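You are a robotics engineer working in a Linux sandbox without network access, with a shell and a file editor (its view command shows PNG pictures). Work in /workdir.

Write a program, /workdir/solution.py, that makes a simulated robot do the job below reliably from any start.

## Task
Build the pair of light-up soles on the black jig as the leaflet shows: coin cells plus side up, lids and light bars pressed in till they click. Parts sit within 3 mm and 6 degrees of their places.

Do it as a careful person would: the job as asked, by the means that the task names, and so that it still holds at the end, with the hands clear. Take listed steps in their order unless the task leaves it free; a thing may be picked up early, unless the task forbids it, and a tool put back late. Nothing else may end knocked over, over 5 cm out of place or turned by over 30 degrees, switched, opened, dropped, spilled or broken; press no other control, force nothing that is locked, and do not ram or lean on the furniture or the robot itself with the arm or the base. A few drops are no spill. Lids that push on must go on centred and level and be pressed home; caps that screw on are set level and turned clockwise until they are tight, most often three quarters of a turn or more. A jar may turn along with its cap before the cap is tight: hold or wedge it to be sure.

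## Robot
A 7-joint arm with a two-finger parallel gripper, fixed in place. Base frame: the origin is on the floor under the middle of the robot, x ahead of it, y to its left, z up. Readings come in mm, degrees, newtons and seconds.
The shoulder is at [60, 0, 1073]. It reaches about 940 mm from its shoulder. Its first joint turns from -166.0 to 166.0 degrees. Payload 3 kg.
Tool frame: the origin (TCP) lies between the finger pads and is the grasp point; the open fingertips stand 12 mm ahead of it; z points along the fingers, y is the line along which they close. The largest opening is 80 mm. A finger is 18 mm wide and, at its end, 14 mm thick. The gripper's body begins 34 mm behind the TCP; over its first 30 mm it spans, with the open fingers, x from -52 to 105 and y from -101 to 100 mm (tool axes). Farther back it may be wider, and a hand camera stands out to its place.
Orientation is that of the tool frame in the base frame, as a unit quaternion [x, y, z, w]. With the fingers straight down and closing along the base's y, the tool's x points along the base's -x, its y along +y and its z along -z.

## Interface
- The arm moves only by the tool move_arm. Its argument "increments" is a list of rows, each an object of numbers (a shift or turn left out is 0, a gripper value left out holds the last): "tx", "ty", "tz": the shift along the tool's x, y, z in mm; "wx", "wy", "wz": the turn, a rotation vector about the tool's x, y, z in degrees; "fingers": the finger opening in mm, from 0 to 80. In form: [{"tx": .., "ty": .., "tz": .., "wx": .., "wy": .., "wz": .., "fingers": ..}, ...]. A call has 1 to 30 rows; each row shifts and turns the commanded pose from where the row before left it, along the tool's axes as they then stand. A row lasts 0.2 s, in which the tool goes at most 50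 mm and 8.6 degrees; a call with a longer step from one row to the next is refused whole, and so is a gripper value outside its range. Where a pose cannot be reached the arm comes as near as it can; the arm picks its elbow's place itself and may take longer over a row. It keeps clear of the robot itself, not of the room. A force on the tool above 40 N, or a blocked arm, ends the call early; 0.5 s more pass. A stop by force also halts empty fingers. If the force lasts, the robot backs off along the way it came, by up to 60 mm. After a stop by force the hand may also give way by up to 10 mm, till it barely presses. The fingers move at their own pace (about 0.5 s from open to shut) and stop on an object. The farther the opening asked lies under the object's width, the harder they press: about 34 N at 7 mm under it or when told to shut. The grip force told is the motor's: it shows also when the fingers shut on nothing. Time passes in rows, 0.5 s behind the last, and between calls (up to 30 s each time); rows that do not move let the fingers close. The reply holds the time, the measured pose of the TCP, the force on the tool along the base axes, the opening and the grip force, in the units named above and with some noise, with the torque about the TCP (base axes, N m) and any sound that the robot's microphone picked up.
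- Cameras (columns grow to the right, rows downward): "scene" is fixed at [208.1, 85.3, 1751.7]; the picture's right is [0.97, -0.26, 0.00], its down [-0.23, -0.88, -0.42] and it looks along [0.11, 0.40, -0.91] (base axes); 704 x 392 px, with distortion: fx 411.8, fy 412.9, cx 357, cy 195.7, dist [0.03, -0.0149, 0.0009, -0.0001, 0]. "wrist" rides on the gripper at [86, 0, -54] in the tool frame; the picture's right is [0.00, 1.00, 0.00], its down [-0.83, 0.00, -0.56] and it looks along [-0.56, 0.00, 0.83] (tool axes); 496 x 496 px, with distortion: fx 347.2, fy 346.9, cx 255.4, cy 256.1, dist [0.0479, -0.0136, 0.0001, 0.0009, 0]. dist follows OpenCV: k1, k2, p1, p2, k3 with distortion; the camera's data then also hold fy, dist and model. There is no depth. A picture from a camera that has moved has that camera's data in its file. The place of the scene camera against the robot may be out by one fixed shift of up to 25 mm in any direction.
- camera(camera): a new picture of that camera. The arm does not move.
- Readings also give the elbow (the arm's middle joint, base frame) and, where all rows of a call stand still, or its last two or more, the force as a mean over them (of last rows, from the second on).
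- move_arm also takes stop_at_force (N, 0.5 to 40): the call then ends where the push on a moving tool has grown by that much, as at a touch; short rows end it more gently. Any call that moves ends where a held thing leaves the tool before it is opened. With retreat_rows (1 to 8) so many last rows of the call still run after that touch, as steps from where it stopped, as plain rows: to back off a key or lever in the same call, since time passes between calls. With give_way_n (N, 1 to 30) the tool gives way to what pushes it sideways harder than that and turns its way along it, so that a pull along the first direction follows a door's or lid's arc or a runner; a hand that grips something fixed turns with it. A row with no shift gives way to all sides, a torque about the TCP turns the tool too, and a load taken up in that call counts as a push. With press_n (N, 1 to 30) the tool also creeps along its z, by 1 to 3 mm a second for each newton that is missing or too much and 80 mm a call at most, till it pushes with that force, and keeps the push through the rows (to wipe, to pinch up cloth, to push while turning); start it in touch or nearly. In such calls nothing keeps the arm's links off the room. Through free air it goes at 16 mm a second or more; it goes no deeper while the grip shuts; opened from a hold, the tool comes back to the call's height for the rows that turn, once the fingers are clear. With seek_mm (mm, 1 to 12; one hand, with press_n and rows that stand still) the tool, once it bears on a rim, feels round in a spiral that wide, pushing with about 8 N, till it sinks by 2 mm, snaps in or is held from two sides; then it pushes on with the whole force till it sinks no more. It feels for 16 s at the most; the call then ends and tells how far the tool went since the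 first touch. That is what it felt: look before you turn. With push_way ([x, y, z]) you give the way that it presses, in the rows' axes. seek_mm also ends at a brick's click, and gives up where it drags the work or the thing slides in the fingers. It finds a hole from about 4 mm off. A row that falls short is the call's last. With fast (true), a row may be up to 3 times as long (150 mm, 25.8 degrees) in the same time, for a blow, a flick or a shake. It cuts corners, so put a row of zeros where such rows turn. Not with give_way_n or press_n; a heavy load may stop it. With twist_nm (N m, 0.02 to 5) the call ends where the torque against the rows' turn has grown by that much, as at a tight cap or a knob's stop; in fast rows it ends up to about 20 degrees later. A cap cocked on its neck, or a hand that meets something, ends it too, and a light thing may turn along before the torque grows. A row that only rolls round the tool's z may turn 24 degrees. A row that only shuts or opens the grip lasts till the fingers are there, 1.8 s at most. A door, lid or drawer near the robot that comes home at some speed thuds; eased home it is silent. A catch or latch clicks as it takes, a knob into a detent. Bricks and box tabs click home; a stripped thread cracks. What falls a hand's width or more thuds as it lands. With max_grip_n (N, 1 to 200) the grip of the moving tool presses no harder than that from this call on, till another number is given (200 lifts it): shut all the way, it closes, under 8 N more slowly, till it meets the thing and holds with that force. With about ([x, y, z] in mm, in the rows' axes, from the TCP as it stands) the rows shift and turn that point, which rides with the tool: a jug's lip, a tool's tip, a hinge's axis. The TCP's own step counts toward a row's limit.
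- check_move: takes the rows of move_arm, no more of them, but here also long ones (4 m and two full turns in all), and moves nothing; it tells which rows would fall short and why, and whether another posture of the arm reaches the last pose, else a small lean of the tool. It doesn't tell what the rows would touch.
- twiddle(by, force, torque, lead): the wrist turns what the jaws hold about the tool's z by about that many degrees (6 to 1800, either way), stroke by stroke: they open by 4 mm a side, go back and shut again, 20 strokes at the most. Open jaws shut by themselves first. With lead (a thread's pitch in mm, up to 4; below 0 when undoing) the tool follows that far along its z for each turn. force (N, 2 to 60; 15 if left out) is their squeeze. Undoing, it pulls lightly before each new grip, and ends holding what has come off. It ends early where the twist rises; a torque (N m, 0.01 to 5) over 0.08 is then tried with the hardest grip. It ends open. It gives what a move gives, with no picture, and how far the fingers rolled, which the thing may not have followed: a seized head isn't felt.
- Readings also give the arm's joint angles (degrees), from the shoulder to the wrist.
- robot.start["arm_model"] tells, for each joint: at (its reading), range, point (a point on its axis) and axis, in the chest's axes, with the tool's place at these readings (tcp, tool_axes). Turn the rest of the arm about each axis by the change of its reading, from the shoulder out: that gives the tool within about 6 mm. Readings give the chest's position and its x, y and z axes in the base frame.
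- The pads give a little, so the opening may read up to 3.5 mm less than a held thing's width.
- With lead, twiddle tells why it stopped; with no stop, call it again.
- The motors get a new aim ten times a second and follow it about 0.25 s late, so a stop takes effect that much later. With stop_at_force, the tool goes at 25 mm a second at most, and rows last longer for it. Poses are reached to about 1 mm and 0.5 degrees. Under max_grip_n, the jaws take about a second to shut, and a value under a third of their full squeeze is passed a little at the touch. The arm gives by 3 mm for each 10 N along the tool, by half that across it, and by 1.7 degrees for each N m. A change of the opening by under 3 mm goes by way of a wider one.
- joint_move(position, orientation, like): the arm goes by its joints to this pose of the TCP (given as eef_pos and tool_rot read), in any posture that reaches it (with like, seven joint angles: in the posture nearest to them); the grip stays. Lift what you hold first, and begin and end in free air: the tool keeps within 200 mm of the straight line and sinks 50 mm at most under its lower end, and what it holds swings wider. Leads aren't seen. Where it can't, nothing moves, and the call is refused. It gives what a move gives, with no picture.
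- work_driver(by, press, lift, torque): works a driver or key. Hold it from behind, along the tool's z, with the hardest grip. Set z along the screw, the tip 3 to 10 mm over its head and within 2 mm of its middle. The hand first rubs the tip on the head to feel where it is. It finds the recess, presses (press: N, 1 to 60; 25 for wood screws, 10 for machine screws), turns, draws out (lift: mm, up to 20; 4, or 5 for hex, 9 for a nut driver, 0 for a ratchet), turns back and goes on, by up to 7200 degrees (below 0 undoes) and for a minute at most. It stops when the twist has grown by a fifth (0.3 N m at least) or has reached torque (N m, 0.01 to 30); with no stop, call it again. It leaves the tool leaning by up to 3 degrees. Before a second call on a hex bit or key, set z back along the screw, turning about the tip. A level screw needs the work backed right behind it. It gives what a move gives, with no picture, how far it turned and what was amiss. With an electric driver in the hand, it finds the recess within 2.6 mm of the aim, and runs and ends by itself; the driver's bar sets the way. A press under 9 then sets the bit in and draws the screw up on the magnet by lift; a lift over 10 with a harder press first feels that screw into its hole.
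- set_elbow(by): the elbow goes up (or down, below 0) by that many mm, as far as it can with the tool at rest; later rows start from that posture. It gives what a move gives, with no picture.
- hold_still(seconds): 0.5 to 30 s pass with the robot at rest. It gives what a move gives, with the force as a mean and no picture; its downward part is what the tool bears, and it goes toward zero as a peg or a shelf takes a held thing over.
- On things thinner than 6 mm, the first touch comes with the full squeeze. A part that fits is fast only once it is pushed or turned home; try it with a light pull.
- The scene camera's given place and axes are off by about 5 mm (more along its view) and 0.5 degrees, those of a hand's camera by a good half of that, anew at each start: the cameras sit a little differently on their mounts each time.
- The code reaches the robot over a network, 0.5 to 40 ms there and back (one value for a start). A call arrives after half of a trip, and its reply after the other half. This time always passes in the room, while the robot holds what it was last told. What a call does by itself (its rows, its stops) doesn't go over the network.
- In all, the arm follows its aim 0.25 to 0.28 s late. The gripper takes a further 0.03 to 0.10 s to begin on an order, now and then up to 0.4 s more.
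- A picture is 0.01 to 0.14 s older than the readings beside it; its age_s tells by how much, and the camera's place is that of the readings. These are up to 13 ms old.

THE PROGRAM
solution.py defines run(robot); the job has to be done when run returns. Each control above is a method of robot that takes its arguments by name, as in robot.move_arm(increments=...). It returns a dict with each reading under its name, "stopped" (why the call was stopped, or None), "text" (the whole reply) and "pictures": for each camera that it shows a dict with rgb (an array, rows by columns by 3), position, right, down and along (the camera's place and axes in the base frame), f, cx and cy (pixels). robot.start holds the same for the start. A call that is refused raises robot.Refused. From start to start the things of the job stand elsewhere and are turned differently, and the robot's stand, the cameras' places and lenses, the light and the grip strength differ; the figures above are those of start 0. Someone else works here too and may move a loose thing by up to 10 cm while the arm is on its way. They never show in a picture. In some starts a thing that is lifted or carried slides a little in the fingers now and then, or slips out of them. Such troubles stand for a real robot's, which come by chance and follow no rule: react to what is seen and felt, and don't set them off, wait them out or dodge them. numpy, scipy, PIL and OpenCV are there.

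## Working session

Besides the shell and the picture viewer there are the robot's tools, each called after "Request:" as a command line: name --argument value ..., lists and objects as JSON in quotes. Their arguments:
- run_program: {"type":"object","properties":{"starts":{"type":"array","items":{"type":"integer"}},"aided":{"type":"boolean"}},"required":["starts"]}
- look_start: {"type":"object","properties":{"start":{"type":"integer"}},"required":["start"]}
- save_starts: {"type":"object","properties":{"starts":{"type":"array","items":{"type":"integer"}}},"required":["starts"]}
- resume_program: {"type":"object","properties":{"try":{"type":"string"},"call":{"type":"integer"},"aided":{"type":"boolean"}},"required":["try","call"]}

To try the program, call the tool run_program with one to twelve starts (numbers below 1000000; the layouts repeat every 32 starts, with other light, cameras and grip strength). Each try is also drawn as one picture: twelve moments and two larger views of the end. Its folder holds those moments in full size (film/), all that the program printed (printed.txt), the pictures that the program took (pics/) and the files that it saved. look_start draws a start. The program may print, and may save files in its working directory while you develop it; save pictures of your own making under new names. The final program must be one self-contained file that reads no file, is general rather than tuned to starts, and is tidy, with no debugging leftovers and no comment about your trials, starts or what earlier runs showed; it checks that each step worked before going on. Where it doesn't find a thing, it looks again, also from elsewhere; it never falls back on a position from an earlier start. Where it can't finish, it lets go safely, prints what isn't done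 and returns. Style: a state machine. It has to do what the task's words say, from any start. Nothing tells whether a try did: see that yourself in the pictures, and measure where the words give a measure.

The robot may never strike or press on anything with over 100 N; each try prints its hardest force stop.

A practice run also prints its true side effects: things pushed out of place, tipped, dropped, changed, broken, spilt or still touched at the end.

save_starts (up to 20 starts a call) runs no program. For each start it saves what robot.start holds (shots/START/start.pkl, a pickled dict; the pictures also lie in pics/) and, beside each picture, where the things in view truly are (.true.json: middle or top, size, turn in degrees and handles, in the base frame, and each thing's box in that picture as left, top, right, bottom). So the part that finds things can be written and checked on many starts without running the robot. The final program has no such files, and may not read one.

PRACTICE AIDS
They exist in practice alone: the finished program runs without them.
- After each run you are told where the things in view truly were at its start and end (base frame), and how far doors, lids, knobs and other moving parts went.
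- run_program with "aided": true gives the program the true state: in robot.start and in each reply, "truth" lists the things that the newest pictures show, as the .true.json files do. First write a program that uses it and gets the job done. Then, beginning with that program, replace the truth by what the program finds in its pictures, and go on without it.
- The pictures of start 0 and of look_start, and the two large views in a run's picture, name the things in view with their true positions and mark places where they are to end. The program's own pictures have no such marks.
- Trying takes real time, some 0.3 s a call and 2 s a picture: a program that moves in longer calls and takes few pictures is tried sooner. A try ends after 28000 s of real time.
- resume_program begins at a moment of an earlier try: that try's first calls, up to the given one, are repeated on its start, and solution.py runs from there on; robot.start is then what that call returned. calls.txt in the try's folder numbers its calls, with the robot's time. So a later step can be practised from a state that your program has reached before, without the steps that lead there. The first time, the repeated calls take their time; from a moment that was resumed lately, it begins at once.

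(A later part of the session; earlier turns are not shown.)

Request:
run_program --starts '[134,140,142,143,144,145,146]' --aided true

```text
start 134: the program ran to its end; ended at 1488 s after 935 calls; force stops 0; side effects: none; picture: runs/030_start134/film.png
truly, at the start (base frame, mm): left trainer sole middle [306.0, 636.0, 751.0], turned -42.0 degrees; battery case middle [464.0, 235.0, 748.0], turned 164.0 degrees; coin cell middle [147.0, 665.0, 759.0], turned -62.0 degrees; forefoot pad middle [222.0, 461.0, 746.0], turned -127.0 degrees; right trainer sole middle [563.0, 377.0, 751.0], turned -45.0 degrees; battery case middle [360.0, 328.0, 748.0], turned 67.0 degrees; coin cell middle [621.0, 311.0, 759.0], turned -38.0 degrees; forefoot pad middle [582.0, 244.0, 746.0], turned -80.0 degrees; light bar middle [291.0, 388.0, 746.0], turned -12.0 degrees; light bar middle [139.0, 574.0, 746.0], turned -2.0 degrees; battery lid middle [58.0, 564.0, 744.0], turned 105.0 degrees; light bar middle [505.0, 155.0, 746.0], turned 20.0 degrees; light bar middle [441.0, 138.0, 746.0], turned -1.0 degrees; battery lid middle [267.0, 316.0, 744.0], turned -36.0 degrees; small top block middle [8.0, 638.0, 757.0], turned -42.0 degrees; parts board middle [147.0, 665.0, 748.0], turned -62.0 degrees
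truly, at the end (base frame, mm): left trainer sole middle [378.0, 529.0, 761.0], turned -45.0 degrees; battery case middle [411.0, 414.0, 767.0], turned -45.0 degrees; forefoot pad middle [411.0, 560.0, 772.0], turned 90.0 degrees; right trainer sole middle [452.0, 455.0, 761.0], turned -45.0 degrees; battery case middle [336.0, 488.0, 767.0], turned -45.0 degrees; forefoot pad middle [483.0, 488.0, 772.0], turned -54.0 degrees; light bar middle [362.0, 536.0, 771.0], turned -44.0 degrees; light bar middle [385.0, 513.0, 771.0], turned -45.0 degrees; battery lid middle [411.0, 414.0, 775.0], turned 135.0 degrees; light bar middle [459.0, 439.0, 771.0], turned -45.0 degrees; light bar middle [435.0, 462.0, 771.0], turned -45.0 degrees; battery lid middle [336.0, 488.0, 775.0], turned -44.0 degrees; light-up sole leaflet middle [645.0, 588.0, 873.0], turned -45.0 degrees; parts board middle [621.0, 311.0, 748.0], turned -38.0 degrees
right sole: it slipped from the fingers
battery case in the right sole: it slipped from the fingers
coin cell in the right sole: it slipped from the fingers
coin cell in the right sole: the fingers did not get it
battery lid in the left sole: it slipped from the fingers
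battery lid in the right sole: it slipped from the fingers
red light bar in the right sole: it slipped from the fingers
blue light bar in the left sole: it slipped from the fingers
forefoot pad in the left sole: it slipped from the fingers
forefoot pad in the right sole: it slipped from the fingers
Both soles are built.

start 140: the program ran to its end; ended at 527 s after 309 calls; force stops 0; side effects: none; picture: runs/030_start140/film.png
truly, at the start (base frame, mm): left trainer sole middle [444.0, 416.0, 751.0], turned -42.0 degrees; battery case middle [264.0, 276.0, 748.0], turned -178.0 degrees; coin cell middle [335.0, 502.0, 759.0], turned -72.0 degrees; forefoot pad middle [508.0, 659.0, 746.0], turned -56.0 degrees; right trainer sole middle [728.0, 208.0, 751.0], turned -45.0 degrees; battery case middle [482.0, 83.0, 748.0], turned -6.0 degrees; coin cell middle [781.0, 115.0, 759.0], turned -62.0 degrees; forefoot pad middle [612.0, -64.0, 746.0], turned -135.0 degrees; light bar middle [309.0, 367.0, 746.0], turned 149.0 degrees; battery lid middle [364.0, 302.0, 744.0], turned 126.0 degrees; light bar middle [859.0, 253.0, 746.0], turned -91.0 degrees; light bar middle [606.0, 106.0, 746.0], turned 111.0 degrees; battery lid middle [577.0, 39.0, 744.0], turned -73.0 degrees; parts board middle [335.0, 502.0, 748.0], turned -72.0 degrees; small top block middle [149.0, 426.0, 757.0], turned -42.0 degrees; medium heel part middle [311.0, 587.0, 770.0], turned -42.0 degrees
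truly, at the end (base frame, mm): left trainer sole middle [519.0, 316.0, 761.0], turned -45.0 degrees; battery case middle [550.0, 202.0, 767.0], turned 134.0 degrees; coin cell middle [430.0, 549.0, 742.0], turned 32.0 degrees; forefoot pad middle [508.0, 659.0, 746.0], turned -56.0 degrees; right trainer sole middle [592.0, 244.0, 761.0], turned -46.0 degrees; battery case middle [478.0, 273.0, 767.0], turned -45.0 degrees; coin cell middle [781.0, 115.0, 759.0], turned -62.0 degrees; forefoot pad middle [612.0, -64.0, 746.0], turned -135.0 degrees; light bar middle [228.0, 373.0, 746.0], turned 70.0 degrees; light bar middle [309.0, 367.0, 746.0], turned 149.0 degrees; battery lid middle [364.0, 302.0, 744.0], turned 126.0 degrees; light bar middle [859.0, 253.0, 746.0], turned -91.0 degrees; light bar middle [606.0, 106.0, 746.0], turned 111.0 degrees; battery lid middle [577.0, 39.0, 744.0], turned -73.0 degrees; parts board middle [335.0, 502.0, 748.0], turned -72.0 degrees; medium heel part middle [311.0, 587.0, 770.0], turned -42.0 degrees
right sole: it slipped from the fingers
battery case in the left sole: it slipped from the fingers
coin cell in the left sole: it slipped from the fingers
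coin cell in the left sole: the fingers cannot get at the coin cell
coin cell in the left sole: the fingers cannot get at the coin cell
Stopped: the fingers cannot get at the coin cell. Not done: coin cell in the left sole, coin cell in the right sole, battery lid in the left sole, battery lid in the right sole, red light bar in the left sole, red light bar in the right sole, blue light bar in the left sole, blue light bar in the right sole, forefoot pad in the left sole, forefoot pad in the right sole.

start 142: the program ran to its end; ended at 778 s after 571 calls; force stops 0; side effects: none; picture: runs/030_start142/film.png
truly, at the start (base frame, mm): left trainer sole middle [180.0, 676.0, 751.0], turned -47.0 degrees; battery case middle [261.0, 342.0, 748.0], turned 102.0 degrees; coin cell middle [125.0, 798.0, 759.0], turned -44.0 degrees; forefoot pad middle [86.0, 537.0, 746.0], turned -174.0 degrees; right trainer sole middle [425.0, 421.0, 751.0], turned 122.0 degrees; battery case middle [392.0, 220.0, 748.0], turned -103.0 degrees; coin cell middle [605.0, 421.0, 759.0], turned -56.0 degrees; forefoot pad middle [447.0, 267.0, 746.0], turned 179.0 degrees; light bar middle [69.0, 702.0, 746.0], turned 12.0 degrees; light bar middle [20.0, 580.0, 746.0], turned 12.0 degrees; battery lid middle [283.0, 280.0, 744.0], turned 177.0 degrees; light bar middle [351.0, 294.0, 746.0], turned -150.0 degrees; light bar middle [141.0, 425.0, 746.0], turned -7.0 degrees; battery lid middle [352.0, 164.0, 744.0], turned 106.0 degrees; parts board middle [605.0, 421.0, 748.0], turned -56.0 degrees
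truly, at the end (base frame, mm): left trainer sole middle [272.0, 564.0, 761.0], turned -45.0 degrees; battery case middle [231.0, 523.0, 767.0], turned 136.0 degrees; forefoot pad middle [305.0, 595.0, 772.0], turned 129.0 degrees; right trainer sole middle [345.0, 492.0, 761.0], turned -46.0 degrees; battery case middle [304.0, 451.0, 767.0], turned -46.0 degrees; forefoot pad middle [376.0, 524.0, 772.0], turned 173.0 degrees; light bar middle [255.0, 571.0, 771.0], turned -45.0 degrees; light bar middle [329.0, 499.0, 771.0], turned -45.0 degrees; battery lid middle [231.0, 523.0, 775.0], turned 135.0 degrees; light bar middle [352.0, 475.0, 771.0], turned 135.0 degrees; light bar middle [279.0, 547.0, 771.0], turned -45.0 degrees; battery lid middle [304.0, 451.0, 775.0], turned 134.0 degrees; light-up sole leaflet middle [440.0, 740.0, 873.0], turned -47.0 degrees; parts board middle [605.0, 421.0, 748.0], turned -56.0 degrees; parts board middle [125.0, 798.0, 748.0], turned -44.0 degrees; medium heel part middle [63.0, 834.0, 770.0], turned -42.0 degrees
left sole: it slipped from the fingers
battery case in the left sole: it slipped from the fingers
battery case in the right sole: it slipped from the fingers
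coin cell in the left sole: it slipped from the fingers
coin cell in the right sole: it slipped from the fingers
blue light bar in the right sole: it slipped from the fingers
forefoot pad in the right sole: it slipped from the fingers
Both soles are built.

start 143: the program ran to its end; ended at 875 s after 648 calls; force stops 0; side effects: none; picture: runs/030_start143/film.png
truly, at the start (base frame, mm): left trainer sole middle [393.0, 660.0, 751.0], turned -50.0 degrees; battery case middle [264.0, 573.0, 748.0], turned 155.0 degrees; coin cell middle [298.0, 726.0, 759.0], turned -21.0 degrees; forefoot pad middle [233.0, 658.0, 746.0], turned 76.0 degrees; right trainer sole middle [630.0, 386.0, 751.0], turned 138.0 degrees; battery case middle [437.0, 406.0, 748.0], turned -57.0 degrees; coin cell middle [727.0, 336.0, 759.0], turned -30.0 degrees; forefoot pad middle [600.0, 225.0, 746.0], turned 14.0 degrees; light bar middle [341.0, 471.0, 746.0], turned -153.0 degrees; light bar middle [228.0, 500.0, 746.0], turned -131.0 degrees; battery lid middle [154.0, 618.0, 744.0], turned -1.0 degrees; light bar middle [632.0, 271.0, 746.0], turned 30.0 degrees; light bar middle [465.0, 328.0, 746.0], turned 131.0 degrees; battery lid middle [342.0, 379.0, 744.0], turned 108.0 degrees; parts board middle [727.0, 336.0, 748.0], turned -30.0 degrees
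truly, at the end (base frame, mm): left trainer sole middle [485.0, 565.0, 761.0], turned -45.0 degrees; battery case middle [516.0, 450.0, 767.0], turned -45.0 degrees; forefoot pad middle [518.0, 597.0, 772.0], turned -13.0 degrees; right trainer sole middle [557.0, 491.0, 761.0], turned -45.0 degrees; battery case middle [443.0, 523.0, 767.0], turned -44.0 degrees; forefoot pad middle [589.0, 524.0, 772.0], turned 16.0 degrees; light bar middle [468.0, 572.0, 771.0], turned 135.0 degrees; light bar middle [541.0, 498.0, 771.0], turned 135.0 degrees; battery lid middle [516.0, 450.0, 775.0], turned -45.0 degrees; light bar middle [564.0, 475.0, 771.0], turned 134.0 degrees; light bar middle [492.0, 549.0, 771.0], turned -44.0 degrees; battery lid middle [443.0, 523.0, 775.0], turned 135.0 degrees; light-up sole leaflet middle [678.0, 772.0, 873.0], turned -38.0 degrees; parts board middle [727.0, 336.0, 748.0], turned -30.0 degrees; parts board middle [298.0, 726.0, 748.0], turned -21.0 degrees; medium heel part middle [276.0, 834.0, 770.0], turned -42.0 degrees
left sole: it is not where it was
battery case in the right sole: it slipped from the fingers
coin cell in the left sole: it slipped from the fingers
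coin cell in the left sole: the fingers did not get it
coin cell in the left sole: the fingers did not get it
coin cell in the left sole: the fingers did not get it
coin cell in the right sole: it slipped from the fingers
battery lid in the right sole: it slipped from the fingers
red light bar in the left sole: it slipped from the fingers
red light bar in the right sole: it slipped from the fingers
blue light bar in the left sole: it slipped from the fingers
forefoot pad in the right sole: it slipped from the fingers
Both soles are built.

start 144: the program ran to its end; ended at 950 s after 685 calls; force stops 1, the hardest at 40 N; side effects: none; picture: runs/030_start144/film.png
truly, at the start (base frame, mm): left trainer sole middle [219.0, 717.0, 751.0], turned -46.0 degrees; battery case middle [138.0, 532.0, 748.0], turned 49.0 degrees; coin cell middle [167.0, 779.0, 759.0], turned -51.0 degrees; forefoot pad middle [75.0, 687.0, 746.0], turned 20.0 degrees; right trainer sole middle [478.0, 471.0, 751.0], turned 131.0 degrees; battery case middle [283.0, 381.0, 748.0], turned -30.0 degrees; coin cell middle [613.0, 465.0, 759.0], turned -52.0 degrees; forefoot pad middle [352.0, 258.0, 746.0], turned -19.0 degrees; light bar middle [151.0, 620.0, 746.0], turned -129.0 degrees; light bar middle [94.0, 597.0, 746.0], turned -89.0 degrees; battery lid middle [182.0, 469.0, 744.0], turned 106.0 degrees; light bar middle [517.0, 343.0, 746.0], turned -72.0 degrees; light bar middle [241.0, 430.0, 746.0], turned -13.0 degrees; battery lid middle [305.0, 321.0, 744.0], turned 113.0 degrees; parts board middle [613.0, 465.0, 748.0], turned -52.0 degrees
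truly, at the end (base frame, mm): left trainer sole middle [307.0, 600.0, 761.0], turned -46.0 degrees; battery case middle [264.0, 559.0, 767.0], turned -45.0 degrees; forefoot pad middle [341.0, 631.0, 772.0], turned -39.0 degrees; right trainer sole middle [380.0, 526.0, 761.0], turned -45.0 degrees; battery case middle [338.0, 485.0, 767.0], turned -45.0 degrees; forefoot pad middle [411.0, 559.0, 772.0], turned -66.0 degrees; light bar middle [290.0, 607.0, 771.0], turned 135.0 degrees; light bar middle [364.0, 533.0, 771.0], turned 135.0 degrees; battery lid middle [264.0, 559.0, 775.0], turned 135.0 degrees; light bar middle [387.0, 510.0, 771.0], turned -45.0 degrees; light bar middle [313.0, 584.0, 771.0], turned -46.0 degrees; battery lid middle [338.0, 485.0, 775.0], turned 135.0 degrees; light-up sole leaflet middle [527.0, 751.0, 873.0], turned -40.0 degrees; parts board middle [167.0, 779.0, 748.0], turned -51.0 degrees; parts board middle [613.0, 465.0, 748.0], turned -52.0 degrees; medium heel part middle [99.0, 870.0, 770.0], turned -42.0 degrees
left sole: it slipped from the fingers
right sole: it slipped from the fingers
battery case in the right sole: it slipped from the fingers
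battery case in the right sole: it slipped from the fingers
coin cell in the left sole: it slipped from the fingers
coin cell in the right sole: it slipped from the fingers
red light bar in the left sole: it slipped from the fingers
blue light bar in the right sole: it slipped from the fingers
blue light bar in the right sole: it is not where it was
forefoot pad in the right sole: it slipped from the fingers
Both soles are built.

start 145: the program ran to its end; ended at 823 s after 574 calls; force stops 0; side effects: none; picture: runs/030_start145/film.png
truly, at the start (base frame, mm): left trainer sole middle [333.0, 655.0, 751.0], turned -48.0 degrees; battery case middle [298.0, 409.0, 748.0], turned -12.0 degrees; coin cell middle [216.0, 741.0, 759.0], turned -68.0 degrees; forefoot pad middle [206.0, 493.0, 746.0], turned 42.0 degrees; right trainer sole middle [560.0, 387.0, 751.0], turned -52.0 degrees; battery case middle [437.0, 262.0, 748.0], turned -85.0 degrees; coin cell middle [675.0, 381.0, 759.0], turned -43.0 degrees; forefoot pad middle [329.0, 319.0, 746.0], turned 56.0 degrees; light bar middle [105.0, 629.0, 746.0], turned -129.0 degrees; light bar middle [198.0, 422.0, 746.0], turned 59.0 degrees; battery lid middle [145.0, 573.0, 744.0], turned -165.0 degrees; light bar middle [392.0, 207.0, 746.0], turned 47.0 degrees; light bar middle [466.0, 221.0, 746.0], turned 133.0 degrees; battery lid middle [241.0, 373.0, 744.0], turned -38.0 degrees; parts board middle [675.0, 381.0, 748.0], turned -43.0 degrees
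truly, at the end (base frame, mm): left trainer sole middle [378.0, 529.0, 761.0], turned -45.0 degrees; battery case middle [337.0, 487.0, 767.0], turned 135.0 degrees; forefoot pad middle [411.0, 560.0, 772.0], turned -1.0 degrees; right trainer sole middle [451.0, 456.0, 761.0], turned -45.0 degrees; forefoot pad middle [482.0, 489.0, 772.0], turned 24.0 degrees; light bar middle [361.0, 536.0, 771.0], turned 135.0 degrees; light bar middle [385.0, 513.0, 771.0], turned -45.0 degrees; battery lid middle [409.0, 415.0, 775.0], turned 135.0 degrees; light bar middle [458.0, 440.0, 771.0], turned -45.0 degrees; light bar middle [435.0, 463.0, 771.0], turned 135.0 degrees; battery lid middle [337.0, 487.0, 775.0], turned -45.0 degrees; light-up sole leaflet middle [567.0, 720.0, 873.0], turned -43.0 degrees; parts board middle [675.0, 381.0, 748.0], turned -43.0 degrees; parts board middle [216.0, 741.0, 748.0], turned -68.0 degrees; medium heel part middle [170.0, 799.0, 770.0], turned -42.0 degrees; large top block middle [77.0, 708.0, 759.0], turned -43.0 degrees
right sole: it slipped from the fingers
battery case in the left sole: it slipped from the fingers
battery case in the right sole: it slipped from the fingers
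coin cell in the left sole: it slipped from the fingers
red light bar in the left sole: it slipped from the fingers
red light bar in the left sole: it slipped from the fingers
red light bar in the right sole: it slipped from the fingers
blue light bar in the left sole: it slipped from the fingers
Both soles are built.

start 146: the program ran to its end; ended at 732 s after 533 calls; force stops 0; side effects: none; picture: runs/030_start146/film.png
truly, at the start (base frame, mm): left trainer sole middle [457.0, 510.0, 751.0], turned -44.0 degrees; battery case middle [436.0, 171.0, 748.0], turned -117.0 degrees; coin cell middle [415.0, 612.0, 759.0], turned -81.0 degrees; forefoot pad middle [473.0, 212.0, 746.0], turned -135.0 degrees; right trainer sole middle [705.0, 244.0, 751.0], turned 121.0 degrees; battery case middle [345.0, 275.0, 748.0], turned -86.0 degrees; coin cell middle [835.0, 237.0, 759.0], turned -34.0 degrees; forefoot pad middle [572.0, 171.0, 746.0], turned 114.0 degrees; light bar middle [403.0, 256.0, 746.0], turned -20.0 degrees; light bar middle [365.0, 705.0, 746.0], turned 162.0 degrees; battery lid middle [318.0, 429.0, 744.0], turned 139.0 degrees; light bar middle [682.0, 54.0, 746.0], turned -61.0 degrees; light bar middle [497.0, 137.0, 746.0], turned -115.0 degrees; battery lid middle [615.0, -7.0, 744.0], turned 103.0 degrees
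truly, at the end (base frame, mm): left trainer sole middle [519.0, 387.0, 761.0], turned -45.0 degrees; forefoot pad middle [473.0, 212.0, 746.0], turned -135.0 degrees; right trainer sole middle [593.0, 314.0, 761.0], turned -45.0 degrees; forefoot pad middle [572.0, 171.0, 746.0], turned 114.0 degrees; light bar middle [503.0, 394.0, 771.0], turned -45.0 degrees; light bar middle [356.0, 707.0, 744.0], turned 168.0 degrees; battery lid middle [478.0, 346.0, 775.0], turned 135.0 degrees; light bar middle [600.0, 298.0, 771.0], turned -45.0 degrees; light bar middle [526.0, 371.0, 771.0], turned -45.0 degrees; battery lid middle [551.0, 273.0, 775.0], turned 135.0 degrees; medium heel part middle [311.0, 657.0, 770.0], turned -42.0 degrees; large heel part middle [254.0, 714.0, 772.0], turned -44.0 degrees; parts board middle [415.0, 612.0, 748.0], turned -81.0 degrees; small heel part middle [173.0, 633.0, 768.0], turned -47.0 degrees; large top block middle [219.0, 566.0, 759.0], turned -43.0 degrees; shoe last leaflet middle [264.0, 1000.0, 873.0], turned -45.0 degrees
left sole: it slipped from the fingers
coin cell in the left sole: it slipped from the fingers
coin cell in the right sole: it slipped from the fingers
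red light bar in the left sole: it slipped from the fingers
red light bar in the right sole: it slipped from the fingers
blue light bar in the right sole: it slipped from the fingers
blue light bar in the right sole: the fingers cannot get at the blue light bar
blue light bar in the right sole: the fingers cannot get at the blue light bar
Stopped: the fingers cannot get at the blue light bar. Not done: blue light bar in the right sole, forefoot pad in the left sole, forefoot pad in the right sole.
```

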